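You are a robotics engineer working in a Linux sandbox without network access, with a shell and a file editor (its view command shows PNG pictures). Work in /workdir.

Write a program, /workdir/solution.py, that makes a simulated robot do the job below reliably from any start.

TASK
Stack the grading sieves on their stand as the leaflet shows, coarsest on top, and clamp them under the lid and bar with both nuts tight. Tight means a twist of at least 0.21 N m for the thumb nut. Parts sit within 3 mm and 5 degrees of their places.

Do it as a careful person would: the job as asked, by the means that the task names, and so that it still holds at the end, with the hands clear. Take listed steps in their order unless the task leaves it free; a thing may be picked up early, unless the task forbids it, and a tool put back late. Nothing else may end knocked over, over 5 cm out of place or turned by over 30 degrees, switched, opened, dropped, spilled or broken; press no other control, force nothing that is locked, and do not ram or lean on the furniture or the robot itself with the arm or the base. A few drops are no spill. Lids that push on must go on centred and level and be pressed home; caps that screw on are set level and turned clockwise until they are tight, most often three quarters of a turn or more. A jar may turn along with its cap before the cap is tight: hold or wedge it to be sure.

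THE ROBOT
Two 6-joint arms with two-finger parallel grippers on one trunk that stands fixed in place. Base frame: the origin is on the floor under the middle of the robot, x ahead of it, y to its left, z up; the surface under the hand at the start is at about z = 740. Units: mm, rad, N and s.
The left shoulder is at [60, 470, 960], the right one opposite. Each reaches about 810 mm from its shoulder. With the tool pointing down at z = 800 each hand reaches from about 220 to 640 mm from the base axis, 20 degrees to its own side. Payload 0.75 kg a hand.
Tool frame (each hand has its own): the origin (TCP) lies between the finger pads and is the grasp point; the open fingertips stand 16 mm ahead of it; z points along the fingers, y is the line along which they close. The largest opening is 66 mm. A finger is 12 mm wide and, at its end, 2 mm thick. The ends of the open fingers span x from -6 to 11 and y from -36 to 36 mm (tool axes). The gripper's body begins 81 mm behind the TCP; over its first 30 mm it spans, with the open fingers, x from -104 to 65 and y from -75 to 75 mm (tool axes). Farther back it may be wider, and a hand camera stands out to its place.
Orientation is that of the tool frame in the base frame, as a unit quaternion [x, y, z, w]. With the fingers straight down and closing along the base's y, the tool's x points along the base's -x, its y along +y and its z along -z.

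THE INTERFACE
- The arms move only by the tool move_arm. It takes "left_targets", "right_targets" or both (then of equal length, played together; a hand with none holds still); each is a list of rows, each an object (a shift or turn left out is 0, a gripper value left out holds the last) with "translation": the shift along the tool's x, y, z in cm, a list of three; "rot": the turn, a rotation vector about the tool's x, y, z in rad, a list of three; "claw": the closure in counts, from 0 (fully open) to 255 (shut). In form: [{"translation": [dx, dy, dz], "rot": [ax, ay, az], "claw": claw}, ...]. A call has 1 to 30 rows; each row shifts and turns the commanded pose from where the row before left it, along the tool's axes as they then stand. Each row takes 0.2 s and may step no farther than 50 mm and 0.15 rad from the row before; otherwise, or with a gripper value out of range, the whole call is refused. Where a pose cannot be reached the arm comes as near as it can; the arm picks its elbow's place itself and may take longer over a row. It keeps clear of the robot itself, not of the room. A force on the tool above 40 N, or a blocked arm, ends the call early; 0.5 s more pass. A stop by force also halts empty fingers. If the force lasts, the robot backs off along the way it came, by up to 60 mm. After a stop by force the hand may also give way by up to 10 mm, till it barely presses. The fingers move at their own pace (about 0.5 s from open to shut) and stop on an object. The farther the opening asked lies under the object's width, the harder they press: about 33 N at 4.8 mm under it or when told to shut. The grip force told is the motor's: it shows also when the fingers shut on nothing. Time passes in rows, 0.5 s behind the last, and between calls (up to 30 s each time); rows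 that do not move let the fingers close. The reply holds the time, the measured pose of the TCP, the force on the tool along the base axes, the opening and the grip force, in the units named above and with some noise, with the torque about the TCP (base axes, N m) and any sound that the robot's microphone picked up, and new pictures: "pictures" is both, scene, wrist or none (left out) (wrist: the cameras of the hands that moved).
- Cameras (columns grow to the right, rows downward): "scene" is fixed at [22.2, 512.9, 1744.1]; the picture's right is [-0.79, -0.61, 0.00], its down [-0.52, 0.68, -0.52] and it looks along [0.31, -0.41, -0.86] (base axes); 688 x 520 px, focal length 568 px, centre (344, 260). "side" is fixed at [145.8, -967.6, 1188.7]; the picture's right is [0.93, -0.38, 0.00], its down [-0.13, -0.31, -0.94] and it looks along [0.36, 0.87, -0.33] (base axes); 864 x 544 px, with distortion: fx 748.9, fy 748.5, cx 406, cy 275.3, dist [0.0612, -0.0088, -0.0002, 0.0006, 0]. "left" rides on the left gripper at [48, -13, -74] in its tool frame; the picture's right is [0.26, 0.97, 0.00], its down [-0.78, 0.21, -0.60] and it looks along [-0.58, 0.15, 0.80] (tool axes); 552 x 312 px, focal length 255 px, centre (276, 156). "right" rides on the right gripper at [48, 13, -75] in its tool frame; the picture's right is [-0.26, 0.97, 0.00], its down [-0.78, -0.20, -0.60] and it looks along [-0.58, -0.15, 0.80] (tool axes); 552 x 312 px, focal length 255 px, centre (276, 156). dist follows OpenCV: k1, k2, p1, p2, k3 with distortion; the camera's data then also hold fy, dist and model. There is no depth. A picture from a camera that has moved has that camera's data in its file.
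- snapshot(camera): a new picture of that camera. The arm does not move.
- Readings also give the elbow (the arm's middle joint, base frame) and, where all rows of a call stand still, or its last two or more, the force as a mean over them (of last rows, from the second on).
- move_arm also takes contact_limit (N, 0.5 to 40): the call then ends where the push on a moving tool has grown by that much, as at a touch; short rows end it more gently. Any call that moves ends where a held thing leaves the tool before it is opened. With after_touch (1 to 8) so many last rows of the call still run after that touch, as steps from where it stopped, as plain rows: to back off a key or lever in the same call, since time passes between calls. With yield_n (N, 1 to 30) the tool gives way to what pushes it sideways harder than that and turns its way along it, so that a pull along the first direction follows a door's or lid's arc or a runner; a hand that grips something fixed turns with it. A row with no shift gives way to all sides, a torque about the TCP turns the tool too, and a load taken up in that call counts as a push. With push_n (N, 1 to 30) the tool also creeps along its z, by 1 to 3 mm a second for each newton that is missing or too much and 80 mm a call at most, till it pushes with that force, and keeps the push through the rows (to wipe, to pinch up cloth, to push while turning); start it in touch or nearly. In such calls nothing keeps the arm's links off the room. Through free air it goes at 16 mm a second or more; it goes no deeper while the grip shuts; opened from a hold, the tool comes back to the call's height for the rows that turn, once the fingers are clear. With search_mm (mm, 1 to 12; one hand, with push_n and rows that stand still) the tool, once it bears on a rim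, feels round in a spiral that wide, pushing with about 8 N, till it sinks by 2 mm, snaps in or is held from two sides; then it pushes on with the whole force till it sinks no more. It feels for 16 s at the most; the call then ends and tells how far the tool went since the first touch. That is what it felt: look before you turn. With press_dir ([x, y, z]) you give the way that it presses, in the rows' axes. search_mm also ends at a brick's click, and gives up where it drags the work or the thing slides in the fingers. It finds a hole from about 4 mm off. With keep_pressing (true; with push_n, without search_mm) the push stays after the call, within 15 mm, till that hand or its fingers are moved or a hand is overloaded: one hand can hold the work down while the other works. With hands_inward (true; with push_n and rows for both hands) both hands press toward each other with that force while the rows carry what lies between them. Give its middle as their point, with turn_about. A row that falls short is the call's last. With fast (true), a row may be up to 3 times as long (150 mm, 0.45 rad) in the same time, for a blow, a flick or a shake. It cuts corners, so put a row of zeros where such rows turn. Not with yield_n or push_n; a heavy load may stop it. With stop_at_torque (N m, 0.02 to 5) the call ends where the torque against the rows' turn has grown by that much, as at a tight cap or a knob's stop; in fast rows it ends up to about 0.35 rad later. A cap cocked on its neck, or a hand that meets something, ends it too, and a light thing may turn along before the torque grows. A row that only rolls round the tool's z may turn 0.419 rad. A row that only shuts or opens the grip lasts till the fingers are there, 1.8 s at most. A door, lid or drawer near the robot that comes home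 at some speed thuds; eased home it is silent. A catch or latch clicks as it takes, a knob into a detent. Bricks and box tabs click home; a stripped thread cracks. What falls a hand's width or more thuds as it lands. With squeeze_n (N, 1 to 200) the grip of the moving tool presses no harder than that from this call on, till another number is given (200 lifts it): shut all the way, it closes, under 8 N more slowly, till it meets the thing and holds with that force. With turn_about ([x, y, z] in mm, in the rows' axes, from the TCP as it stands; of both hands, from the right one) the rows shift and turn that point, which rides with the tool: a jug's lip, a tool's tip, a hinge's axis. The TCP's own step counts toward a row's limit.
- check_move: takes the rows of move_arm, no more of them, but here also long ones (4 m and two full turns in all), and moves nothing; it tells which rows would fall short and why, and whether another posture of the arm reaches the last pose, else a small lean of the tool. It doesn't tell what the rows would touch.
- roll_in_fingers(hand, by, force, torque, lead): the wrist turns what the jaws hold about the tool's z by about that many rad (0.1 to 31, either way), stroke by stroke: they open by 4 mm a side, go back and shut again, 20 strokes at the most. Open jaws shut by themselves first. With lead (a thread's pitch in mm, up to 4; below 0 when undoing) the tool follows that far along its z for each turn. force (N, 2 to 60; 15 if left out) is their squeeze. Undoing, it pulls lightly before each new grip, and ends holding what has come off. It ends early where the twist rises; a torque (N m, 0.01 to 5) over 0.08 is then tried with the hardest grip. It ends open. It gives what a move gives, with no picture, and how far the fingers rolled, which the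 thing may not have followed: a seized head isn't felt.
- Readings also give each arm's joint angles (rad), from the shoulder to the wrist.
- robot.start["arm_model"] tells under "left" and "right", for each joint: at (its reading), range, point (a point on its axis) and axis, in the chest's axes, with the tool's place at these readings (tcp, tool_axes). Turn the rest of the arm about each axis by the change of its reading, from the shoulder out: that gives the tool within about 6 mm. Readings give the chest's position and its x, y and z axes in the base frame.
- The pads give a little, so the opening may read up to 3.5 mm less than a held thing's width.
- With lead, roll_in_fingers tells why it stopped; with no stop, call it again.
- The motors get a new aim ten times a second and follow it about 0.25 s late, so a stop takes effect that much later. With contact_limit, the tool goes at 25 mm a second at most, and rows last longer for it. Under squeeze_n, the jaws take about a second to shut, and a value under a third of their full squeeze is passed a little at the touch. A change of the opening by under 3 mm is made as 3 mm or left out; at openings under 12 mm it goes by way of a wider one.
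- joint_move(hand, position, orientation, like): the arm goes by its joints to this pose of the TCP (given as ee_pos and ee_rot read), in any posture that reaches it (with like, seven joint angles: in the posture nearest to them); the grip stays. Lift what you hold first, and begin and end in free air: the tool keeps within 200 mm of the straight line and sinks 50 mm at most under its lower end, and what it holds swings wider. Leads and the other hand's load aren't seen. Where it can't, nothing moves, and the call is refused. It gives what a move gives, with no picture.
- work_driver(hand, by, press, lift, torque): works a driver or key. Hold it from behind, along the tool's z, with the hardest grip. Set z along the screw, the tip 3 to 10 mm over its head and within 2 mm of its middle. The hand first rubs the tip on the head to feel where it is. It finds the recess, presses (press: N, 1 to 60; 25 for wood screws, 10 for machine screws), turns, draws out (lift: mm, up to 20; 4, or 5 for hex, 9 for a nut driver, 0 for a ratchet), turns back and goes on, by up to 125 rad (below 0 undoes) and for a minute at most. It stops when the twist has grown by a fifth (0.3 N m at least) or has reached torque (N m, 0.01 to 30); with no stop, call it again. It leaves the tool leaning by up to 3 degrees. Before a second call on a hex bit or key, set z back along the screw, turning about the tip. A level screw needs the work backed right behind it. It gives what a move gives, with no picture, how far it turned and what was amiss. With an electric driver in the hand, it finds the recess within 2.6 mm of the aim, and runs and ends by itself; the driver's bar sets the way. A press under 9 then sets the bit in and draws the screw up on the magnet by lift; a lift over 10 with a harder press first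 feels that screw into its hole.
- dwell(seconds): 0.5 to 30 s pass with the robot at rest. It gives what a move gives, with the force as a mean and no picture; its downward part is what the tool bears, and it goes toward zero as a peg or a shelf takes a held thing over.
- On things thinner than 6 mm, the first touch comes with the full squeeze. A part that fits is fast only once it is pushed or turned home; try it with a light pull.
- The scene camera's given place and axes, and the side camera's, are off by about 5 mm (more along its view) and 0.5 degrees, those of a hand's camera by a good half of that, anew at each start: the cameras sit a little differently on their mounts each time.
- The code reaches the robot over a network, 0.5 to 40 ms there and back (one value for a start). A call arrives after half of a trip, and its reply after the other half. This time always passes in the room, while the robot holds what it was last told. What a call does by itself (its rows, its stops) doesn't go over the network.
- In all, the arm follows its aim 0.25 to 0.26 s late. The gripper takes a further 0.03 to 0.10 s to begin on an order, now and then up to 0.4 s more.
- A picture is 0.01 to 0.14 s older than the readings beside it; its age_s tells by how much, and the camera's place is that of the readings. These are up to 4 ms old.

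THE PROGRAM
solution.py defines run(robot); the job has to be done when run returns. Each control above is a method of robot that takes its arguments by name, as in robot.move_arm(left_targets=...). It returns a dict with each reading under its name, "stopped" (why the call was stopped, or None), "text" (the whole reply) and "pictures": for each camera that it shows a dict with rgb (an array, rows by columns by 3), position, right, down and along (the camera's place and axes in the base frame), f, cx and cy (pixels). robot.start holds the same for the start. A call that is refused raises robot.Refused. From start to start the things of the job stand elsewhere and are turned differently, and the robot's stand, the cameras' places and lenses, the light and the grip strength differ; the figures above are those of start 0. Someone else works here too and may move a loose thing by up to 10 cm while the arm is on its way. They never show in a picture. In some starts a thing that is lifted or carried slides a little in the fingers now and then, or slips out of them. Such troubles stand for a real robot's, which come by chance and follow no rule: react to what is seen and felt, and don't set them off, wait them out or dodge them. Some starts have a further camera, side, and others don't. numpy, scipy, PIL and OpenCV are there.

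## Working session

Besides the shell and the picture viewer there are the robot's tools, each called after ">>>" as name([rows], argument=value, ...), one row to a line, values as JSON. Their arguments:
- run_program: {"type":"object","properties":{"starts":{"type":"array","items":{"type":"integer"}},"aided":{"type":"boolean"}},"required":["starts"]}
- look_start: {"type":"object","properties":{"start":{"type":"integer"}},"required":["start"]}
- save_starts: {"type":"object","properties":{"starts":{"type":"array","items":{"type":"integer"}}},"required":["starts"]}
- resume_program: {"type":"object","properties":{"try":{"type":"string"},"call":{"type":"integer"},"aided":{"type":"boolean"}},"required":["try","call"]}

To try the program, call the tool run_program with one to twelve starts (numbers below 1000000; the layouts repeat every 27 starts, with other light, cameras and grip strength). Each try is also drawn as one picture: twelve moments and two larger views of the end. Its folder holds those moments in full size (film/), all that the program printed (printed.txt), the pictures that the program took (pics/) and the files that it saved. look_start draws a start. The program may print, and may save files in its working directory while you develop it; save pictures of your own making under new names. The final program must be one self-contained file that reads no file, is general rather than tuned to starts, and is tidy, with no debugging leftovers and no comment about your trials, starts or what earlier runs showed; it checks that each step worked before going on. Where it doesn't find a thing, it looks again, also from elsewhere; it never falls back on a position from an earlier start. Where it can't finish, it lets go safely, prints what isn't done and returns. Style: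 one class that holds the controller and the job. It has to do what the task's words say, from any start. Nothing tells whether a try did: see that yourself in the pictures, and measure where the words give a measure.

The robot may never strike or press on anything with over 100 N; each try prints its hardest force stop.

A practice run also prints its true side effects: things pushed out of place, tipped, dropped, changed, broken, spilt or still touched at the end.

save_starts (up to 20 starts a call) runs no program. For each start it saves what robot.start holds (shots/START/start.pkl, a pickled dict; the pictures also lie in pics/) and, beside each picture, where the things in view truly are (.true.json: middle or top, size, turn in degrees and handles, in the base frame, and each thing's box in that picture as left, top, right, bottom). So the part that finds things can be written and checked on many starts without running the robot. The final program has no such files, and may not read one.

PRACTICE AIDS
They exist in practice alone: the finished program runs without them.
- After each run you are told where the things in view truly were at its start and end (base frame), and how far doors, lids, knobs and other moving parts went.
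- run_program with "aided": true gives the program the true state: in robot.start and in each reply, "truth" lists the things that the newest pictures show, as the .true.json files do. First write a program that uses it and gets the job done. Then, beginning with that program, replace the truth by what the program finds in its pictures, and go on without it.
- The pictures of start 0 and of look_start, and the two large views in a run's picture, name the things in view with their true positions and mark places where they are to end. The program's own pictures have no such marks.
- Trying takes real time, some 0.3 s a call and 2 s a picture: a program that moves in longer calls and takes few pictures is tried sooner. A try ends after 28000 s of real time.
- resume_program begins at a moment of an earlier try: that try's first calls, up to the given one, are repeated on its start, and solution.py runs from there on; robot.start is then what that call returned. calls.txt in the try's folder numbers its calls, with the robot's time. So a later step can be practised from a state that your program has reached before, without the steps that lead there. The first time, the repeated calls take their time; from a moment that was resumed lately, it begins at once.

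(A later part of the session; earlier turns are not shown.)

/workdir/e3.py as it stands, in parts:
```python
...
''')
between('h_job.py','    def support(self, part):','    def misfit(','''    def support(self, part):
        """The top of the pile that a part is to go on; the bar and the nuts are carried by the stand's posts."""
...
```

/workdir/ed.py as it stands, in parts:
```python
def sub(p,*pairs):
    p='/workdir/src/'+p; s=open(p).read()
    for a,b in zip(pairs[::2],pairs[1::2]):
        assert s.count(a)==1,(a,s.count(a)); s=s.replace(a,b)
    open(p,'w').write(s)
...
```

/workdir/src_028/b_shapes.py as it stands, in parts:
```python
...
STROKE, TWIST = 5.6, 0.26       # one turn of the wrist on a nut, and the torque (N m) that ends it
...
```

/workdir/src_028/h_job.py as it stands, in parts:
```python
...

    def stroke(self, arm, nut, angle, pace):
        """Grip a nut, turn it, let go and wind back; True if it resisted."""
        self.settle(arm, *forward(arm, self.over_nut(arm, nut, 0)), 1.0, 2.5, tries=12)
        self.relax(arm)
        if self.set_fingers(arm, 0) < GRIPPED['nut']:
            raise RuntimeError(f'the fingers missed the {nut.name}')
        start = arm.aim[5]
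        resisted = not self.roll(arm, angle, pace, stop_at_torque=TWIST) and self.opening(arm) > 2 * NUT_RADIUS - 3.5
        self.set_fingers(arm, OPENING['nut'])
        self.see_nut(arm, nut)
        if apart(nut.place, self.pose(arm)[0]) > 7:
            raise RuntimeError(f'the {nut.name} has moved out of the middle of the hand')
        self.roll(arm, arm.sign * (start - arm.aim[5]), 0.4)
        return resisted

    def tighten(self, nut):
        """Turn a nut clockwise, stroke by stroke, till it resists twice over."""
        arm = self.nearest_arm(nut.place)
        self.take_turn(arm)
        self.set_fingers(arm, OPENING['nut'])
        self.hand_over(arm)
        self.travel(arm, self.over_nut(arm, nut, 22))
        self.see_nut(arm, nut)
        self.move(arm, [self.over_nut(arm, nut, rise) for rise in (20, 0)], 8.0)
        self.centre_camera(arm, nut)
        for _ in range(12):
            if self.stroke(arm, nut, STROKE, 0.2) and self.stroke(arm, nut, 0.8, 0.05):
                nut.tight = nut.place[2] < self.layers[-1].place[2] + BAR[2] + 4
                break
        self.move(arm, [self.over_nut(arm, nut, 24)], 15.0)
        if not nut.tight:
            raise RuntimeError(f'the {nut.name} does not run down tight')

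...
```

```bash
cd /workdir; cat src/b_shapes.py; cat src/c_motion.py
```

```text
# Colours as points in the plane of hue and saturation, after white balance.
PAINTS = {
    'table': (-0.165, 0.17), 'board': (0.30, 0.20), 'grey': (0.01, 0.01),
    'purple': (-0.01, -0.48), 'blue': (-0.44, -0.41), 'green': (-0.28, 0.46),
    'yellow': (0.53, 0.58), 'orange': (0.71, 0.31), 'red': (0.80, 0.05),
}
LABELS = list(PAINTS)
TABLE_RGB = np.array([0.735, 1.0, 0.80])
SIEVES = ['purple', 'blue', 'green', 'yellow', 'orange', 'red']     # finest to coarsest

# The things, each measured from the middle of its foot.
TABLE, BOARD = 740.0, 748.0
RADIUS, BORE, RIM, LEDGE, SKIRT = 49.1, 46.2, 29.0, 9.7, 7.0
PITCH = RIM - SKIRT
BASE, POST, COLLAR, STUD, STUD_RADIUS = np.array([95.0, 65.0, 20.0]), 72.0, 201.0, 229.0, 3.9
BAR, BAR_LIFT = np.array([88.0, 13.0, 10.0]), 7.0
TIP = STUD - COLLAR - BAR[2]        # how far a stud stands out of the bar
LID_RADIUS, LID_TOP, KNOB_RADIUS, KNOB_TOP = 50.0, 8.0, 13.5, 25.0
NUT_RADIUS, NUT_TOP, NUT_HEAD, HUB_RADIUS, HUB = 15.0, 16.0, 10.0, 8.0, 6.0
MIDDLE = {'sieve': 18.0, 'pan': 18.0, 'lid': 8.0, 'bar': 8.0, 'nut': 10.0, 'stand': 20.0, 'studs': 215.0, 'tip': 14.0}
OPENING = {'sieve': 30.0, 'pan': 30.0, 'lid': 52.0, 'bar': 50.0, 'nut': 55.0}    # of the fingers, to take each
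GRIPPED = {'sieve': 0.4, 'pan': 0.4, 'lid': 18.0, 'bar': 18.0, 'nut': 20.0}     # the least opening with each between them
STEP = {'pan': 20.0, 'sieve': PITCH, 'lid': PITCH, 'bar': COLLAR, 'nut': COLLAR + 17}   # from its support's foot to each one's
DEPTH = {'pan': 4.0, 'sieve': SKIRT, 'lid': SKIRT, 'bar': 28.0, 'nut': 11.0}        # how far each goes into or over it
NUT_REACH = 548.0       # from a shoulder, with the hand upright over a stud
FARTHEST = 720.0        # and with the hand leaning, to a thing on the table
CAUGHT = {'pan': 3.5, 'sieve': 4.0, 'lid': 3.5, 'bar': 4.0, 'nut': 4.2}          # standing higher than this, it has caught
STROKE, TWIST = 5.6, 0.26       # one turn of the wrist on a nut, and the torque (N m) that ends it
PIVOT = 61.0            # pulled by one post, the stand turns about a point this far beyond its middle
OVERHANG = 40.0         # how far its base may stand out over the table's edge, if nothing else brings it within reach
LEANS = np.array([0, 10, -10, 20, -20, 30, -30, 42, -42, 48, 55]) * DEG
OVERTURNED = 2.2        # the tilt from which a part counts as lying upside down
STEEPEST = {'pan': 0.55, 'sieve': 0.55, 'lid': 0.75, 'bar': 0.55, 'nut': 0.2}       # lean of the hand that seats each
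# Postures for the first look round: bearing, reach, height, yaw, lean and bank.
SURVEY = [(15, 250, 1040, -30, -10, 0), (12, 420, 1040, -25, -10, 0), (30, 300, 1030, -20, -10, 15),
          (55, 330, 1030, 0, -10, 0), (55, 480, 1030, -80, 0, 15), (45, 480, 1040, 0, -5, -10),
          (35, 520, 1030, -150, 0, 0), (15, 480, 1030, -70, 0, 0), (8, 500, 1030, 90, 0, 0), (10, 330, 1030, 60, -10, -15)]

# The grid of the plan views of the table.
CELL = 3.0
GRID_X, GRID_Y = np.meshgrid(np.arange(150, 1000, CELL), np.arange(-800, 1000, CELL), indexing='ij')


def chroma(rgb):
    red, green, blue = np.moveaxis(rgb, -1, 0)
    return np.stack([red - (green + blue) / 2, 0.866 * (green - blue)], -1) / (rgb.max(-1, keepdims=True) + 2)


def likeness(rgb, test):
    """How much pixels look like the inner side of an edge of this sort."""
    if test in ('dark', 'light', 'shade'):
        return np.log((rgb.mean(-1) if test == 'shade' else rgb.min(-1)) + 10) * (-1 if test == 'dark' else 1)
    colour = chroma(rgb)
    if test in SIEVES:
        paint = np.array(PAINTS[test])
        along, off = colour @ unit(paint), colour @ unit(paint[::-1] * [1, -1])
        pale = np.clip((along - 2.5 * abs(off)) / 0.2, 0, 1)
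        return 0.6 * pale + 0.5 * np.maximum(1 - np.linalg.norm(colour - paint, axis=-1) / 0.5, 0)
    like = np.maximum(1 - np.linalg.norm(colour - PAINTS['grey'], axis=-1) / 0.22, 0)
    return 0.6 * like - np.log(rgb.max(-1) + 10) if test == 'black' else like


def sample(image, pixels):
    """An image's values at any array of (column, row) places."""
    flat = pixels.reshape(-1, 2).astype(np.float32)
    padded = np.resize(flat, (len(flat) // 1000 + 1, 1000, 2))
    values = cv2.remap(image, padded, None, cv2.INTER_LINEAR, borderMode=cv2.BORDER_REPLICATE)
    return values.reshape(-1, *image.shape[2:])[:len(flat)].reshape(pixels.shape[:-1] + image.shape[2:])


def circle(radius, height, middle=(0.0, 0.0), count=72):
    """An outline is an array of [point, tangent, way out of the surface] rows."""
    out = turn(2, np.arange(count) * 2 * np.pi / count)[..., 0]
    return np.stack([radius * out + [*middle, height], np.cross(UP, out), out], 1)


def lobes():
    """The outline of a thumb nut's top."""
    angles = np.arange(64) * np.pi / 32
    points = (14.75 + 0.65 * np.cos(8 * angles))[:, None] * turn(2, angles)[..., 0] + NUT_TOP * UP
    along = unit(np.roll(points, -1, 0) - np.roll(points, 1, 0))
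    return np.stack([points, along, np.cross(along, UP)], 1)


def line(start, end, out, spacing=5):
    start, end = np.array(start, float), np.array(end, float)
    count = max(3, int(np.linalg.norm(end - start) / spacing))
    points = start + np.outer((np.arange(count) + 0.5) / count, end - start)
    return np.stack(np.broadcast_arrays(points, unit(end - start), np.array(out, float)), 1)


def faces(outline, eye):
    return np.einsum('ij,ij->i', outline[:, 2], eye - outline[:, 0]) > 0


def wall(top, drop, eye):
    """The silhouette of an upright wall: its foot where it faces the eye, else its top."""
    outline = top.copy()
    outline[faces(top, eye), 0, 2] -= drop
    return outline


def contour(top, drop, eye):
    """The silhouette of a prism seen from above, below or beside."""
    front, rims = faces(top, eye), []
    for way, height in ((1, top[0, 0, 2]), (-1, top[0, 0, 2] - drop)):
        rim = top[front != (way * (eye[2] - height) > 0)]
        rim[:, 0, 2], rim[:, 2, 2] = height, way
        rims.append(rim)
    flanks = [line(point, point - drop * UP, out, 1.5) for point, _, out in top[front != np.roll(front, 1)]]
    return np.vstack(rims + (flanks if abs(unit(eye - top[:, 0].mean(0))[2]) < 0.7 else []))


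def hollow(top, bottom, eye):
    """The silhouette of the inside of a round wall, less what its near side hides."""
    top, bottom, radius = top * [[1], [1], [-1]], bottom * [[1], [1], [-1]], np.hypot(*top[0, 0, :2])
    outline = np.where(faces(top, eye)[:, None, None], bottom, top)
    points = outline[:, 0]
    at_rim = points + (eye - points) * ((top[0, 0, 2] - points[:, 2]) / (eye[2] - points[:, 2]))[:, None]
    return outline[np.hypot(*at_rim[:, :2].T) < radius + 0.01]


def rectangle(size, end_spacing=5):
    x, y, z = size
    return np.vstack([line((k * x, -y, z), (k * x, y, z), (k, 0, 0), end_spacing) for k in (1, -1)]
                     + [line((-x, k * y, z), (x, k * y, z), (0, k, 0)) for k in (1, -1)])


def flanks(middle, low, high, eye, spacing):
    """The two upright edges of a stud."""
    side = unit(np.cross(UP, eye - [*middle, 0]))
    return np.vstack([line(k * STUD_RADIUS * side + [*middle, low], k * STUD_RADIUS * side + [*middle, high], k * side, spacing)
                      for k in (1, -1)])


def stud(middle, eye):
    """The silhouette of a stud and the collar under it."""
    side = unit(np.cross(UP, eye - [*middle, 0]))
    tip, collar = circle(STUD_RADIUS - 0.9, STUD, middle, 12), circle(8.9, COLLAR, middle, 28)
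    return np.vstack([flanks(middle, COLLAR + 7, STUD - 2, eye, 2), tip[~faces(tip, eye)],
                      wall(collar[abs(collar[:, 2] @ side) > 0.55], 5, eye)])


def outlines(part, eye):
    """The edges that a part shows to an eye in its own frame, each with the test that finds it."""
    if part.kind in ('sieve', 'pan'):
        inside = hollow(circle(BORE, RIM - 0.3), circle(BORE, LEDGE), eye)
        chamfer = circle(BORE, RIM - 1.3) * [[1], [1], [-1]]
        paint, near = part.name if part.kind == 'sieve' else 'light', inside[:, 0, 2] > LEDGE
        return [(paint, wall(circle(RADIUS, RIM), PITCH - 0.5, eye)), (paint, inside[near]), ('shade', inside[~near]),
                ('shade', chamfer[faces(chamfer, eye)])]
    if part.kind == 'lid':
        return [('light', wall(circle(LID_RADIUS, LID_TOP), 2, eye)),
                ('dark', wall(circle(KNOB_RADIUS, KNOB_TOP, count=36), KNOB_TOP - LID_TOP, eye))]
    if part.kind == 'bar':
        top = rectangle(BAR, 3)
        return [('grey or dark or light', top[~faces(top, eye)]), ('dark or light', top[faces(top, eye)])] + [
            ('dark', circle(4.2, BAR[2], (x, 0), 10)) for x in (POST, -POST)]
    if part.kind == 'nut':
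        rise, head = unit(eye - NUT_HEAD * UP)[2], contour(lobes(), NUT_HEAD, eye)
        if abs(rise) > 0.35:
            return [('black or light', head), ('dark or light', circle(4.3, NUT_TOP * (rise > 0), count=24))]
        hub = contour(circle(HUB_RADIUS, HUB, count=24), HUB, eye)
        return [('grey', np.vstack([head, hub[hub[:, 0, 2] < HUB]]))]
    if part.kind == 'studs':
        return [('grey or dark', stud((x, 0), eye)) for x in (POST, -POST)]
    if part.kind == 'tip':
        shoulder = circle(STUD_RADIUS, TIP - 1.2, count=24)
        edges = [circle(STUD_RADIUS - 1, TIP, count=24), wall(shoulder, TIP - 1.2, eye), flanks((0, 0), 1, TIP - 2, eye, 1)]
        return [('dark or light', np.vstack(edges))]
    top = rectangle(BASE - [1, 1, 0])
    return [('grey', top[~faces(top, eye)]),
            ('dark', np.vstack([wall(circle(51.7, BASE[2] + 4), 4, eye), hollow(circle(47.3, BASE[2] + 4), circle(47.3, BASE[2]), eye)]))]


def stencil(kind, yaw):
    """Where a part's own colour lies in a plan view, and where the table shows around it."""
    reach = {'stand': 150, 'bar': 114, 'nut': 36}.get(kind, 78)
    x, y = np.mgrid[-reach:reach + 1:CELL, -reach:reach + 1:CELL]
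    along, across = np.abs(x * np.cos(yaw) + y * np.sin(yaw)), np.abs(y * np.cos(yaw) - x * np.sin(yaw))
    if kind in ('stand', 'bar'):
        size = BASE if kind == 'stand' else BAR
        beyond = np.maximum(along - size[0], across - size[1])
    else:
        beyond = np.hypot(x, y) - (NUT_RADIUS if kind == 'nut' else RADIUS)
    if kind == 'sieve':
        return abs(beyond + 1) < 2.5, (beyond < -25) | (abs(beyond - 22) < 5)
    return beyond < -3, abs(beyond - 13) < 5


def finger(width, side):
    """The corners of one finger in the tool frame."""
    corners = np.array([[-7, 0, 17], [7, 0, 17], [-7, 3, 17], [7, 3, 17], [-24, 0, -58], [24, 0, -58],
                        [-25, 24, -45], [25, 24, -45], [-25, 26, -68], [25, 26, -68]], float)
    return (corners + [0, width / 2, 0]) * [1, side, 1]


def hand_balls(arm, width):
    """Balls (x, y, z, radius) that fill the gripper, the first four of them its fingertips."""
    half = width / 2
    balls = [(0, k * (half + y), z, r) for y, z, r in ((1, 11, 5), (4, -2, 9), (7, -18, 13)) for k in (1, -1)]
    balls += [(j * x, k * (half + 11), z, 15) for x, z in ((8, -36), (11, -58)) for j in (1, -1) for k in (1, -1)]
    balls += [(x, y, -94, 19) for x in (13, -13) for y in (-60, -30, 0, 30, 60)]
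    balls += [(-8, 0, -125, 30), (0, 0, -165, 32), (0, 0, -200, 35), (50, 13 * arm.sign, -85, 16)]
    return np.array(balls + [(-60, 0, -120, 23), (-85, 0, -112, 27), (-103, 0, -105, 25)], float)


def part_balls(part):
    """Balls that fill a part, in its own frame."""
    if part.kind == 'nut':
        return np.array([[0, 0, 12, 15.0]])
    if part.kind == 'bar':
        return np.array([[x, 0, 9, 13] for x in np.linspace(-76, 76, 9)])
    radius = 8 if part.kind == 'lid' else 14
    return np.column_stack([circle(RADIUS - radius, radius, count=16)[:, 0], np.full(16, radius)])


def hull(part):
    """Points that enclose a part, in its own frame."""
    if part.kind == 'bar':
        return np.vstack([rectangle(BAR * [1, 1, k])[:, 0] for k in (0, 1)])
    rings = {'nut': ((HUB_RADIUS, 0), (NUT_RADIUS, HUB), (NUT_RADIUS, NUT_TOP)),
             'lid': ((BORE, 0), (LID_RADIUS, LID_TOP), (KNOB_RADIUS, KNOB_TOP))}.get(
        part.kind, ((BORE, 0), (RADIUS, SKIRT), (RADIUS, RIM)))
    return np.vstack([circle(*ring)[:, 0] for ring in rings])


def tumbles(nut):
    """The other ways in which a nut that is taken for flat can lie: leaning on something, on its rim or upside down."""
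    for angle, height, ways in ((35, 11.5, 8), (90, NUT_RADIUS, 12), (180, 8.0, 1)):
        for way in np.arange(ways) * 2 * np.pi / ways:
            axes = from_vector(angle * DEG * level(way))
            yield SimpleNamespace(place=nut.place + height * UP - 8 * axes[:, 2], axes=axes)


def leans_for(axes):
    """The leans of the hand, in a part's own frame, for gripping it at this pose."""
    return wrap(LEANS + np.pi * (tilt(axes) > OVERTURNED))


def lean_cost(lean):
    lean = abs(wrap(lean, np.pi))
    return 3 * lean + 20 * max(lean - 0.55, 0)


def rests(part):
    """The ways to lay a part down, as yaw, rise and axes: flat, but an overturned nut first on its rim."""
    if part.kind == 'nut' and tilt(part.axes) > OVERTURNED:
        return [(0.0, NUT_RADIUS * UP, turn(2, yaw) @ turn(1, np.pi / 2)) for yaw in np.arange(0, 360, 45) * DEG]
    return [(yaw, 0 * UP, turn(2, yaw)) for yaw in np.arange(0, 180, 30 if part.kind == 'bar' else 180) * DEG]


def towed(pivot, path, side):
    """The stand's places and yaws as one post is led along a path (or along many) and the pivot trails it."""
    ways = []
    for post in path:
        ways.append(unit(post - pivot))
        pivot = post - (POST + PIVOT) * ways[-1]
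    ways = np.array(ways)
    return path - POST * ways, np.arctan2(side * ways[..., 1], side * ways[..., 0])


def prism(place, top, radius, size=(0, 0), yaw=0.0):
    """An upright obstacle: a rectangle of this half size, widened all round by the radius."""
    return [place[0], place[1], top, radius, size[0], size[1], yaw]


def prism_gap(points, prisms):
    """The level distance from each point to each prism, below zero inside."""
    x, y, _, radius, half_x, half_y, yaw = np.asarray(prisms, float).reshape(-1, 7).T
    dx, dy = points[..., :1] - x, points[..., 1:2] - y
    along = abs(dx * np.cos(yaw) + dy * np.sin(yaw)) - half_x
    across = abs(dy * np.cos(yaw) - dx * np.sin(yaw)) - half_y
    return np.hypot(np.maximum(along, 0), np.maximum(across, 0)) + np.minimum(np.maximum(along, across), 0) - radius


def footprint(part):
    yaw = heading(part.axes[:, 0])
    if part.kind in ('stand', 'bar'):
        size = BASE if part.kind == 'stand' else BAR
        return prism(part.place, part.place[2] + size[2], 0, size, yaw)
    radius, height = (NUT_RADIUS, NUT_TOP) if part.kind == 'nut' else (RADIUS, RIM)
    top = part.place[2] + max(height * part.axes[2, 2], 0) + radius * np.sin(tilt(part.axes))
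    return prism(part.place + height / 2 * part.axes[:, 2], top, radius + 1)


def tower(place, yaw):
    """The finished stack on a stand with this pose, as obstacles with some room to spare."""
    return [prism(place, TABLE + BASE[2], 8, BASE, yaw), prism(place, TABLE + COLLAR, RADIUS + 8),
            prism(place, TABLE + STUD, 20, (POST, 0), yaw)]


def at_cells(image, points):
    """A plan view's values under these points."""
    rows = np.clip(np.rint((points[..., 0] - GRID_X[0, 0]) / CELL), 0, image.shape[0] - 1).astype(int)
    columns = np.clip(np.rint((points[..., 1] - GRID_Y[0, 0]) / CELL), 0, image.shape[1] - 1).astype(int)
    return image[rows, columns]


def patches(mask, least_area):
    """A mask's large patches, each as a mask of its own."""
    labels = ndimage.label(ndimage.binary_opening(mask, iterations=4))[0]
    return [labels == index + 1 for index in np.flatnonzero(np.bincount(labels.ravel())[1:] * CELL ** 2 > least_area)]


def bounds(mask):
    """The smallest rectangle round a mask, as a prism."""
    middle, size, angle = cv2.minAreaRect(np.float32([GRID_X[mask], GRID_Y[mask]]).T.copy())
    return prism(middle, 0, 0, np.array(size) / 2 + CELL / 2, angle * DEG)


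class SieveStacker:
    """Sees the table, moves the arms and does the job. A step that fails raises RuntimeError."""

    def __init__(self, robot):
        self.robot, self.now = robot, robot.start
        self.arms = [self.new_arm('left', -1), self.new_arm('right', 1)]
        self.stand = self.new_part('stand', 'stand')
        self.layers = [self.new_part('pan', 'pan')] + [self.new_part('sieve', name) for name in SIEVES]
        self.layers += [self.new_part('lid', 'lid'), self.new_part('bar', 'bar')]
        self.nuts = [self.new_part('nut', name) for name in ('first nut', 'second nut')]
        self.parts = self.layers + self.nuts
        self.held = None            # the part in a hand and its pose in that tool's frame
        self.active = self.arms[0]  # the arm whose turn it is
        self.observer = None        # the arm whose camera last measured the stack
        self.room = None            # the table, the boards and what stands on them
        self.gains, self.sightings = {}, []

    def new_arm(self, name, sign):
        arm = SimpleNamespace(name=name, sign=sign, shoulder=np.array([60.0, -470.0 * sign, 960.0]),
                              error=np.zeros(12), sense=np.zeros(6), offset=None, parked=False, unsure=True)
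        arm.aim, arm.sent = self.reading(arm), self.read_pose(arm)
        tcp, tool = forward(arm, arm.aim)
        eye, axes = camera_pose(self.now['pictures'][name])
        arm.mount = tool.T @ (eye - tcp), tool.T @ axes
        return arm

    @staticmethod
    def new_part(kind, name):
        return SimpleNamespace(kind=kind, name=name, place=None, axes=np.eye(3), mark=None,
                               lost=False, relays=0, seated=False, side=0, tight=False)

    # ----- readings -----

    def reading(self, arm):
        return np.array(self.now[arm.name + '_joint angles'])[DRIVEN]

    def read_pose(self, arm):
        return np.array(self.now[arm.name + '_ee_pos']), Rotation.from_quat(self.now[arm.name + '_ee_rot']).as_matrix()

    def opening(self, arm):
        return self.now[arm.name + '_width']

    def joints(self, arm):
        """The joint angles with their zero errors taken out."""
        return self.reading(arm) + arm.error[:6]

    def pose(self, arm):
        return forward(arm, self.joints(arm))

    # ----- moving -----

    def send(self, arm, rows, **options):
        """Play rows on one arm; False if they were cut short."""
        for first in range(0, len(rows), 30):
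            self.now = self.robot.move_arm(**{arm.name + '_targets': rows[first:first + 30]}, **options)
            if self.now['stopped'] or 'out of reach' in self.now['text']:
                arm.aim, arm.sent, arm.sense, arm.unsure = self.reading(arm), self.read_pose(arm), np.zeros(6), True
                if self.held and 'left the tool' in (self.now['stopped'] or ''):
                    self.lose()
                return False
        return True

    def resume(self, arm):
        """Make the robot's commanded pose the one that the rows are reckoned from, if that is in doubt."""
        if arm.unsure:
            arm.unsure = False
            self.now = self.robot.joint_move(hand=arm.name, position=list(arm.sent[0]), like=list(np.insert(arm.aim, 2, 0)),
                                             orientation=list(Rotation.from_matrix(arm.sent[1]).as_quat()))

    def drive(self, arm, aims, step=40.0, **options):
        """Command a run of joint angles, as rows no longer than step."""
        rows = []
        for aim in aims:
            places, axes = forward(arm, np.linspace(arm.aim, aim, 13))
            shift = np.linalg.norm(np.diff(places, axis=0), axis=1).max()
            swing = np.linalg.norm(to_vector(axes[:-1].transpose(0, 2, 1) @ axes[1:]), axis=1).max()
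            count = int(12 * max(shift / step, swing / 0.135)) + 1
            for place, tool in zip(*forward(arm, np.linspace(arm.aim, aim, count + 1)[1:])):
                rows.append({'translation': list(arm.sent[1].T @ (place - arm.sent[0]) / 10),
                             'rot': list(to_vector(arm.sent[1].T @ tool))})
                arm.sent = place, tool
            arm.aim = aim
        return self.send(arm, rows, **options)

    @staticmethod
    def load(arm, joints):
        """How much each joint's sag and friction grow with the arm's reach."""
        return np.array([1, apart(links(arm, joints)[2][3], arm.shoulder) / 500, 1, 1, 1, 1])

    def move(self, arm, path, step=40.0, **options):
        """Go through true joint angles, aiming each joint ahead by its sag and friction."""
        aims, last = [], self.joints(arm)
        for joints in path:
            if joints is None:
                raise RuntimeError(f'the {arm.name} arm cannot reach that far')
            sense = np.where(abs(joints - last) > 0.003, np.sign(joints - last), arm.sense)
            if (sense != arm.sense).any():
                aims.append(last - arm.error[:6] + (sense * PLAY - SAG) * self.load(arm, last))
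            aims.append(joints - arm.error[:6] + (sense * PLAY - SAG) * self.load(arm, joints))
            arm.sense, last = sense, joints
        arm.parked = False
        return self.drive(arm, aims, step, **options)

    def slide(self, arm, place, axes, step=15.0, **options):
        """Go to a pose in a straight line."""
        start, tool = self.pose(arm)
        swing, roll = to_vector(axes @ tool.T), self.joints(arm)[3]
        shares = np.linspace(0, 1, int(np.linalg.norm(place - start) / 30) + 2)[1:]
        path = [inverse(arm, start + share * (place - start), from_vector(share * swing) @ tool, roll) for share in shares]
        return self.move(arm, path, step, **options)

    def nudge(self, arm, change, **options):
        """Turn joints by small angles, taking up the play of those that reverse."""
        sense = np.where(change != 0, np.sign(change), arm.sense)
        play = 0.7 * (sense - arm.sense) * PLAY * self.load(arm, arm.aim)
        arm.sense = sense
        return self.drive(arm, [arm.aim + change + play], 15.0, **options)

    def relax(self, arm):
        """Aim at where the arm stands, so that it neither pushes nor creeps."""
        aim, arm.sense = self.reading(arm) - SAG * self.load(arm, arm.aim), np.zeros(6)
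        if arm.unsure:
            arm.aim, arm.sent = aim, forward(arm, aim)
            self.resume(arm)
        else:
            self.drive(arm, [aim])

    def settle(self, arm, place, axes, across=1.0, height=2.0, point=np.zeros(3), yaw=0.03, tries=6):
        """Bring a point of the tool to its place within these limits, moving as few of the sticky joints as will do."""
        weights = np.array([1 / across, 1 / across, 1 / height, 50, 50, 1.4 / yaw])
        for _ in range(tries):
            tcp, tool = self.pose(arm)
            miss = np.r_[place + axes @ point - tcp - tool @ point, to_vector(axes @ tool.T)] * weights
            if np.hypot(*miss[:2]) < 1 and abs(miss[2]) < 1 and abs(miss[3:]).max() < 1.4:
                return True
            rows = jacobian(arm, self.joints(arm), tcp + tool @ point) * weights[:, None]
            choices = []
            for choice in range(1, 64):
                used = rows * (choice >> np.arange(6) & 1)
                change = np.linalg.solve(used.T @ used + np.eye(6), used.T @ miss)
                jitter = used * np.array([2, 3, 3, 3, 3, 2]) / 1000
                choices.append((((used @ change - miss) ** 2).sum() + (jitter ** 2).sum(), change))
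            change = min(choices, key=lambda choice: choice[0])[1]
            if not self.nudge(arm, change * min(1, 0.06 / max(abs(change).max(), 1e-6))):
                break
        return False

    def fine_moves(self, arm):
        """The joint changes that shift the held part by 1 mm along x, y and z; the level ones by the finer joints alone."""
        rows = jacobian(arm, self.joints(arm), self.held_pose().place)
        fine = np.linalg.pinv(rows * np.c_[[1, 1, 0.3, 30, 30, 150]] * FINE)
        return np.array([fine[:, 0] * FINE, fine[:, 1] * FINE, np.linalg.pinv(rows)[:, 2]])

    def sway(self, arm, shift):
        """Move the held part sideways by a few millimetres at most."""
        self.nudge(arm, unit(shift) * min(np.linalg.norm(shift), 4) @ self.fine_moves(arm))

    def feel(self, arm, width):
        """Press down lightly and let the robot feel round for a hole."""
        self.send(arm, [STILL] * 2, push_n=5, search_mm=width, press_dir=list(-self.pose(arm)[1][2]))
        arm.unsure = True
        self.relax(arm)

    def roll(self, arm, angle, pace, **options):
        """Turn the tool about its own axis, clockwise as seen from the wrist; False if it was stopped."""
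        count, aim = int(abs(angle) / pace) + 1, arm.aim
        arm.aim, arm.sent = aim + [0, 0, 0, 0, 0, arm.sign * angle], (arm.sent[0], arm.sent[1] @ turn(2, angle))
        if self.send(arm, [{'rot': [0, 0, angle / count]}] * count, **options):
            return True
        self.drive(arm, [np.r_[aim[:5], arm.aim[5]]])
        return False

    def set_fingers(self, arm, width):
        """Open the fingers to about this width, or shut them; gives the opening that results."""
        self.send(arm, [{'claw': int(np.clip(255 * (1 - width / 66), 0, 255))}, STILL])
        return self.opening(arm)

    def look(self, arm):
        self.send(arm, [STILL], pictures='wrist')
        return self.develop(self.now, arm.name)

    def overlook(self):
        return self.develop(self.robot.snapshot(camera='scene'), 'scene')

    @staticmethod
    def posture(arm, bearing, reach, height, yaw=0, lean=0, bank=0):
        """Joint angles for a pose told from the shoulder, its angles in degrees toward the robot's middle."""
        place = arm.shoulder * [1, 1, 0] + reach * level(arm.sign * bearing * DEG) + height * UP
        return inverse(arm, place, pointing(arm.sign * (bearing + yaw) * DEG, lean * DEG, arm.sign * bank * DEG))

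    def park(self, arm):
        if not arm.parked:
            self.travel(arm, self.posture(arm, 15, 250, 1040))
            arm.parked = arm.unsure = True

    def take_turn(self, arm):
        """Get the other arm out of this one's way."""
        for other in self.arms:
            if other is not arm:
                self.park(other)
        self.active = arm
```

```bash
cd /workdir; cat t61.py; cat t60.py; cat tr.sh; cat dev_solution.py; ls runs | tail -30
```

```text
"every stroke that ended early or badly: true turn of the nut, stand's shift, moments"
import rec,sys,numpy as np
np.set_printoptions(precision=2,suppress=True,linewidth=200)
for run in sys.argv[1:]:
    L=rec.read(run); f=int(open(rec.folder(run)+'/trace.txt').read().split()[0]); k=0
    def truth(i,step):
        while 0<i<len(L)-1 and not(isinstance(L[i][2],dict) and L[i][2].get('truth')): i+=step
        return L[i][2].get('truth',[])
    for i,(name,kw,r) in enumerate(L):
        if name=='move_arm' and 'stop_at_torque' in kw and isinstance(r,dict):
            arm='left' if 'left_targets' in kw else 'right'; rows=kw[arm+'_targets']; tcp=np.array(r[arm+'_ee_pos']); k+=1
            A,B=truth(i,-1),truth(i+1,1)
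            g=lambda T,n:min([t for t in T if n in t['name']],key=lambda t:np.linalg.norm(t['centre']-tcp),default=None)
            sa,sb,na,nb=g(A,'stand'),g(B,'stand'),g(A,'nut'),g(B,'nut')
            if not(sa and sb and na and nb): continue
            sh=np.array(sb['centre'])-sa['centre']; p=L[i-1][2]
            if r['stopped'] or np.abs(sh).max()>1 or r[arm+'_width']<28:
                dq=r[arm+'_joint angles'][6]-p[arm+'_joint angles'][6]
                print(run[-7:],i+f,arm[0],'k%d'%k,'pace%.2f'%rows[0]['rot'][2],(r['stopped'] or 'none')[11:17],'dq%5.2f'%abs(dq),'nut%4d'%((na['yaw']-nb['yaw']-sa['yaw']+sb['yaw']+20)%360-20),'w%.1f>%.1f'%(p[arm+'_width'],r[arm+'_width']),'g%.0f'%p[arm+'_grip_force'],'Mz%.2f>%.2f'%(p[arm+'_moment'][2],r[arm+'_moment'][2]),'stand',sh[:2].astype(int),int(sb['yaw']-sa['yaw']),'t%d'%sb['tilt'] if sb.get('tilt') else '')
                if r['stopped'] and rows[0]['rot'][2]<.1: k=0
"true lid and bar offsets from the stand's axis, whenever they change, from the lid's release on"
import rec,sys,numpy as np
for run in sys.argv[1:]:
    L=rec.read(run); tr=[l.split() for l in open(rec.folder(run)+'/trace.txt')]; f=int(tr[0][0])
    n0=[int(w[0]) for w in tr if w[2:4]==['mount','bar']]
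    if not n0: continue
    out=[]; last=None
    for n in range(n0[0],len(L)+f):
        T=L[n-f][2].get('truth') if isinstance(L[n-f][2],dict) else None
        s=[t for t in T or [] if 'stand' in t['name']]; l=[t for t in T or [] if 'lid' in t['name']]
        if s and l:
            d=(np.array(l[0]['centre'])-s[0]['centre'])[:2]; ev=[w[2]+(w[3][:3] if w[2] in('tighten','slip_on','mount') else '') for w in tr if int(w[0])<=n and w[2] in('mount','slip_on','feel','let_go','tighten','stroke')][-1]
            if last is None or np.abs(d-last).max()>(1 if '-a' not in sys.argv else 0): out.append('%d%s(%d,%d)'%(n,ev,*d)); last=d
    print(run,*out,'end(%d,%d)'%tuple(d),flush=True)
#!/bin/bash
# tr.sh run [from [to [exclude-regex]]]
d=/workdir/runs/$1; [ -d $d ] || d=$(ls -d /workdir/runs/$1* | tail -1); f=$d/trace.txt
awk -v a=${2:-0} -v b=${3:-99999} '$1>=a && $1<=b {$2=""; print}' $f | grep -v -E "${4:-checkpoint|set_fingers|travel}" | sed 's/\[ /[/g; s/ \]/]/g' | cut -c1-150
import sys; sys.path.insert(0,'/workdir')
import rec
def run(robot): rec.run(robot)
026_start43
026_start45
026_start46
026_start47
027_start54
027_start55
027_start59
027_start60
027_start61
027_start62
027_start64
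027_start65
027_start66
027_start67
027_start69
027_start71
028_start100
028_start101
028_start102
028_start103
028_start105
028_start111
028_start113
028_start115
028_start120
028_start122
028_start123
028_start126
029_start113
029_start126
```

```bash
cd /workdir; export OMP_NUM_THREADS=1; python t61.py runs/029_start126 runs/029_start113 2>&1 | tail -80
```

```text
Traceback (most recent call last):
  File "/workdir/t61.py", line 5, in <module>
    L=rec.read(run); f=int(open(rec.folder(run)+'/trace.txt').read().split()[0]); k=0
  File "/workdir/rec.py", line 82, in read
    f=open(folder(run)+'/log.pkl','rb'); L=[]
           ~~~~~~^^^^^
  File "/workdir/rec.py", line 80, in folder
    def folder(run): return f'/workdir/runs/{run}' if os.path.isdir(f'/workdir/runs/{run}') else sorted(glob.glob(f'/workdir/runs/{run}*'))[-1]
                                                                                                 ~~~~~~~~~~~~~~~~~~~~~~~~~~~~~~~~~~~~~~~~~~^^^^
IndexError: list index out of range
```

```bash
cd /workdir; export OMP_NUM_THREADS=1; python t61.py 029_start126 029_start113 027_start64 026_start41 026_start39 027_start54 027_start55 027_start59 2>&1 | tail -80
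```

```text
tart126 588 l k7 pace0.20 row 28 dq 5.59 nut   0 w30.8>0.0 g21 Mz0.00>0.02 stand [-2  0] 0 t3
tart126 612 l k8 pace0.20 row 3  dq 0.31 nut   0 w30.8>30.4 g21 Mz-0.01>-0.23 stand [0 0] 0 
tart126 623 l k9 pace0.05 row 9  dq 0.33 nut   0 w31.1>30.4 g21 Mz0.00>-0.12 stand [0 0] 0 
tart126 714 l k7 pace0.20 row 27 dq 5.09 nut   0 w31.1>27.6 g21 Mz0.04>0.01 stand [-1  1] 0 t1
tart126 733 l k8 pace0.20 row 3  dq 0.12 nut   0 w30.1>30.4 g20 Mz-0.05>-0.18 stand [0 0] 0 
tart126 741 l k9 pace0.05 row 4  dq 0.12 nut   0 w30.4>30.1 g21 Mz0.01>-0.05 stand [0 0] 0 
tart113 726 r k7 pace0.20 row 24 dq 4.54 nut   0 w30.8>31.1 g21 Mz0.01>-0.24 stand [0 0] 0 
tart113 736 r k8 pace0.05 row 4  dq 0.13 nut   0 w30.5>30.2 g21 Mz0.01>-0.07 stand [0 0] 0 
tart113 829 l k7 pace0.20 row 24 dq 4.52 nut   0 w30.5>30.2 g21 Mz0.00>-0.15 stand [0 0] 0 
tart113 837 l k8 pace0.05 row 6  dq 0.19 nut   0 w30.8>30.2 g21 Mz-0.04>-0.08 stand [0 0] 0 
start64 547 r k7 pace0.20 row 24 dq 4.60 nut  -1 w30.0>30.0 g23 Mz-0.06>-0.26 stand [0 0] 0 
start64 555 r k8 pace0.05 row 3  dq 0.02 nut  -1 w30.6>30.6 g23 Mz-0.02>-0.11 stand [0 0] 0 
start64 645 l k7 pace0.20 row 28 dq 5.52 nut   0 w30.6>30.2 g23 Mz0.02>-0.13 stand [0 0] 0 
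start64 655 l k8 pace0.05 row 6  dq 0.21 nut   0 w31.0>30.0 g23 Mz0.03>-0.03 stand [0 0] 0 
start41 634 l k8 pace0.20 row 24 dq 4.62 nut   0 w30.1>30.1 g23 Mz0.01>-0.35 stand [0 0] 0 
start41 643 l k9 pace0.05 row 3  dq 0.02 nut   0 w30.4>30.4 g23 Mz0.01>-0.15 stand [0 0] 0 
start41 738 l k7 pace0.20 row 24 dq 4.54 nut   0 w31.0>30.6 g23 Mz0.02>-0.20 stand [0 0] 0 
start41 745 l k8 pace0.05 row 4  dq 0.13 nut   0 w30.1>30.1 g23 Mz0.04>-0.03 stand [0 0] 0 
start39 838 l k7 pace0.20 row 25 dq 4.71 nut   0 w31.0>30.2 g20 Mz-0.01>-0.34 stand [0 0] 0 
start39 848 l k8 pace0.05 row 3  dq 0.05 nut   0 w30.0>30.2 g20 Mz-0.01>-0.27 stand [0 0] 0 
start54 604 r k7 pace0.20 row 24 dq 4.57 nut   0 w30.2>30.0 g28 Mz-0.01>-0.31 stand [0 0] 0 
start54 615 r k8 pace0.05 row 3  dq 0.04 nut   0 w30.8>31.0 g28 Mz-0.02>-0.33 stand [0 0] 0 
start54 710 l k7 pace0.20 row 24 dq 4.50 nut   0 w30.6>30.2 g28 Mz0.00>-0.21 stand [0 0] 0 
start54 722 l k8 pace0.05 row 3  dq 0.06 nut  -1 w31.0>30.8 g28 Mz0.02>-0.38 stand [0 0] 0 
start55 555 r k7 pace0.20 row 27 dq 5.07 nut   0 w31.0>31.0 g32 Mz-0.02>-0.27 stand [0 0] 0 
start55 567 r k8 pace0.05 row 3  dq 0.05 nut   0 w29.9>29.9 g32 Mz-0.05>-0.25 stand [0 0] 0 
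start55 678 l k7 pace0.20 row 26 dq 4.83 nut   0 w30.2>30.2 g32 Mz-0.01>-0.25 stand [0 0] 0 
start55 686 l k8 pace0.05 row 3  dq 0.04 nut   0 w29.9>29.9 g32 Mz0.00>-0.22 stand [0 0] 0 
start59 639 l k7 pace0.20 row 24 dq 4.66 nut   0 w30.7>30.0 g33 Mz0.05>-0.30 stand [0 0] 0 
start59 647 l k8 pace0.05 row 3  dq 0.02 nut   0 w30.2>30.1 g33 Mz0.01>-0.22 stand [0 0] 0 
start59 746 r k7 pace0.20 row 24 dq 4.63 nut   0 w30.0>30.0 g33 Mz-0.01>-0.32 stand [0 0] 0 
start59 762 r k8 pace0.05 row 3  dq 0.03 nut   0 w30.4>30.4 g33 Mz0.02>-0.16 stand [0 0] 0 
```

```bash
cd /workdir; export OMP_NUM_THREADS=1; ls runs/028_start100 runs/029_start126 | head -30; for r in $(ls runs | grep -E '^02[567]_'); do python t61.py $r 2>/dev/null | head -1 | awk '{for(i=1;i<=NF;i++) if($i ~ /^g[0-9]+$/) printf "%s:%s ", $1,$i}'; done; echo
```

```text
runs/028_start100:
calls.txt
film
film.png
pics
printed.txt
solution.py

runs/029_start126:
__pycache__
calls.txt
film
film.png
job.py
log.pkl
pics
printed.txt
sights.pkl
solution.py
state_103.pkl
state_121.pkl
state_139.pkl
state_142.pkl
state_165.pkl
state_174.pkl
state_195.pkl
state_202.pkl
state_222.pkl
state_244.pkl
state_254.pkl
start23:g26 start25:g28 start29:g32 start30:g33 start34:g33 start36:g33 start39:g20 start41:g23 start43:g33 start45:g33 start46:g33 start47:g29 start54:g28 start55:g32 start59:g33 start60:g31 start61:g34 start62:g27 start64:g23 start65:g26 start67:g33 start69:g26 start71:g33 
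```

```bash
cd /workdir; export OMP_NUM_THREADS=1; cat > /tmp/e.py <<'EOF'
import sys; sys.path.insert(0,'/workdir')
from ed import *
sub('b_shapes.py', "STROKE, TWIST = 5.6, 0.26       # one turn of the wrist on a nut, and the torque (N m) that ends it",
    "STROKE = 5.6            # one turn of the wrist on a nut\nSNUG, TIGHT = 0.14, 0.23        # the torques (N m) that end running a nut down, and tightening it")
sub('h_job.py', '''    def stroke(self, arm, nut, angle, pace):
        """Grip a nut, turn it, let go and wind back; True if it resisted."""''',
'''    def stroke(self, arm, nut, angle, pace, torque):
        """Grip a nut, turn it, let go and wind back; True if it resisted with this torque."""''',
    "stop_at_torque=TWIST", "stop_at_torque=torque",
    '''"""Turn a nut clockwise, stroke by stroke, till it resists twice over."""''',
    '''"""Run a nut down in long strokes, then tighten it in short slow ones, in which the fingers cannot slide off."""''',
    '''        for _ in range(12):
            if self.stroke(arm, nut, STROKE, 0.2) and self.stroke(arm, nut, 0.8, 0.05):''',
    '''        for _ in range(18):
            if self.stroke(arm, nut, STROKE, 0.2, SNUG) and self.stroke(arm, nut, 0.4, 0.04, TIGHT):''')
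EOF
python /tmp/e.py; grep -n "TWIST\|SNUG\|TIGHT" src/*.py rec.py fake.py; python build.py; cat rec.py | head -80; cmp solution.py dev_solution.py
```

```text
src/b_shapes.py:31:SNUG, TIGHT = 0.14, 0.23        # the torques (N m) that end running a nut down, and tightening it
src/h_job.py:302:            if self.stroke(arm, nut, STROKE, 0.2, SNUG) and self.stroke(arm, nut, 0.4, 0.04, TIGHT):
"""development recorder: runs a copy of the job, pickles every call, traces methods, saves checkpoints"""
import pickle, shutil, importlib.util, time, traceback, glob, numpy as np, zlib, os
np.set_printoptions(suppress=True,precision=1,linewidth=220)
class Recorder:
    def __init__(s,robot,n=0):
        s.robot=robot; s.start=robot.start; s.Refused=robot.Refused; s.f=open('log.pkl','wb'); s.n=n; s.truth=[]; s.note=lambda *a:None; s.dump(('start',{},robot.start))
    def dump(s,x):
        pickle.dump(x,s.f); s.f.flush()
        if isinstance(x[2],dict) and x[2].get('truth'): s.truth=x[2]['truth']
    def __getattr__(s,name):
        def call(**kw):
            s.n+=1
            try: r=getattr(s.robot,name)(**kw)
            except s.Refused as e: s.dump((name,kw,str(e))); s.note('REFUSED',e); raise
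            s.dump((name,kw,r))
            if r.get('stopped'): s.note('STOPPED',r['stopped'])
            snd=[l for l in r.get('text','').split('\n') if 'sound' in l.lower() or 'heard' in l.lower()]
            if snd: s.note('SOUND',*snd)
            return r
        return call
def module(path):
    spec=importlib.util.spec_from_file_location('job',path); m=importlib.util.module_from_spec(spec); spec.loader.exec_module(m); return m
HALF=dict(sieve=14.5,pan=14.5,lid=12.5,bar=5,nut=8,stand=114.5,studs=114.5,tip=0)
def versus(T,part,pose):
    c=pose.place+HALF[part.kind]*pose.axes[:,2]; T=[t for t in T if t['name'].split()[-1]==part.kind.replace('studs','stand')]
    if not T: return ''
    t=min(T,key=lambda t:np.linalg.norm(t['centre']-c)); return ' err%s T%s/%s'%(c-t['centre'],t.get('tilt'),t.get('yaw'))
def short(x):
    if isinstance(x,np.ndarray): return str(x) if x.shape==(3,) else ''
    if isinstance(x,(float,np.floating)): return '%.2f'%x
    if isinstance(x,(bool,np.bool_,int,str)): return str(x)
    if hasattr(x,'lean'): return 'plan(%s lean %.0f strain %.1f)'%(x.arm.name,np.degrees(x.lean),x.strain)
    return getattr(x,'name','')
TRACE='centre best_sight see_tip hunt find_stack centre_camera survey find take let_go set_down shift see_stand pull draw_stand nest slip_on feel sway mount tighten stroke recover travel settle check_hold sight set_fingers locate see_support bring grasp set_aside misfit roll'.split()
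CHECK='survey shift pull draw_stand mount tighten bring'.split()
T0=time.time()
def instrument(m,job,R):
    out=open('trace.txt','w'); depth=[0]; quiet=[0]
    def note(*a): print('%4d %6.1f'%(R.n,job.now['t']),' '*depth[0],*a,file=out,flush=True)
    R.note=note; m.note=note
    def wrap(name,f):
        def g(self,*a,**k):
            args=' '.join(filter(None,map(short,a)))
            if name not in('sight','settle','set_fingers','travel','locate','check_hold','misfit','roll','stroke',"feel",'hunt','best_sight') and not quiet[0]: note(name,args)
            depth[0]+=1; quiet[0]+=name in('survey','locate','best_sight'); n0=R.n
            try: r=f(self,*a,**k)
            except Exception as e:
                if not getattr(e,'seen',0): note('!!',name,repr(e)); e.seen=1
                raise
            finally: depth[0]-=1; quiet[0]-=name in('survey','locate','best_sight')
            if not quiet[0]:
                if name in('sight','best_sight'):
                    if name=='best_sight': a=(r.view if r else a[0][0],a[1],a[2][len(a[2])//2])
                    note(name,a[1].name,'NONE' if r is None else '%s d%s t%.1f y%.1f m%.2f s%.2f'%(r.place,r.place-a[2].place,np.degrees(m.tilt(r.axes)),np.degrees(m.heading(r.axes[:,0])),r.match,r.share)+versus(R.truth,a[1],r))
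                    pickle.dump((R.n,a[1].name,a[1].kind,a[0].eye,a[0].axes,zlib.compress(a[0].free.tobytes()),(a[2].place,a[2].axes),r and (r.place,r.axes)),open('sights.pkl','ab'))
                elif name=='settle':
                    tcp,tool=self.pose(a[0]); pt=a[5] if len(a)>5 else np.zeros(3); note('settle',r,R.n-n0,'miss',a[1]+a[2]@pt-tcp-tool@pt,np.degrees(m.to_vector(a[2]@tool.T)),'F',np.array(self.now[a[0].name+'_ft_force']))
                elif name=='travel': note('travel',a[0].name,self.pose(a[0])[0],'miss',m.forward(*a[:2])[0]-self.pose(a[0])[0])
                elif name=='check_hold': note('held',self.held.place,np.degrees(m.to_vector(self.held.axes@np.diag([-1,1,-1.]))),'w',self.opening(self.held.arm))
                elif name=="feel": note("feel",a[1],self.held_pose().place-self.seat(self.held.part),'F',np.array(self.now[a[0].name+'_ft_force']))
                elif name=='centre_camera': note('camera',a[0].error[6:9])
                elif name=='misfit': note('misfit',a[0].name,'%.1f'%r[0],r[1],a[1].place-a[2])
                elif name=='roll' and a[1]>0: note('roll',r,'q%.2f'%self.reading(a[0])[5],'M',self.now[a[0].name+'_moment'],'w',self.opening(a[0]))
                elif name in('set_fingers','locate','stroke'): note(name,args,'->',short(r))
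            if name in CHECK:
                pickle.dump({k:v for k,v in vars(self).items() if k not in('robot','now')},open('state_%d.pkl'%R.n,'wb')); note('checkpoint',name,'real %.0f'%(time.time()-T0))
            return r
        return g
    for name in TRACE:
        if hasattr(m.SieveStacker,name): setattr(m.SieveStacker,name,wrap(name,getattr(m.SieveStacker,name)))
def run(robot,do=None,resume=None):
    shutil.copy('/workdir/job.py','job.py'); t=time.time(); c=time.process_time(); m=module('job.py'); R=Recorder(robot,resume[1] if resume else 0)
    if resume:
        job=m.SieveStacker.__new__(m.SieveStacker); job.__dict__.update(pickle.load(open(folder(resume[0])+'/state_%d.pkl'%resume[1],'rb'))); job.robot,job.now=R,R.start
    else: job=m.SieveStacker(R)
    instrument(m,job,R)
    try: do(job,m) if do else job.work()
    except Exception: print(traceback.format_exc()[-700:])
    print('real %.0f s cpu %.0f s'%(time.time()-t,time.process_time()-c))
def folder(run): return f'/workdir/runs/{run}' if os.path.isdir(f'/workdir/runs/{run}') else sorted(glob.glob(f'/workdir/runs/{run}*'))[-1]
```

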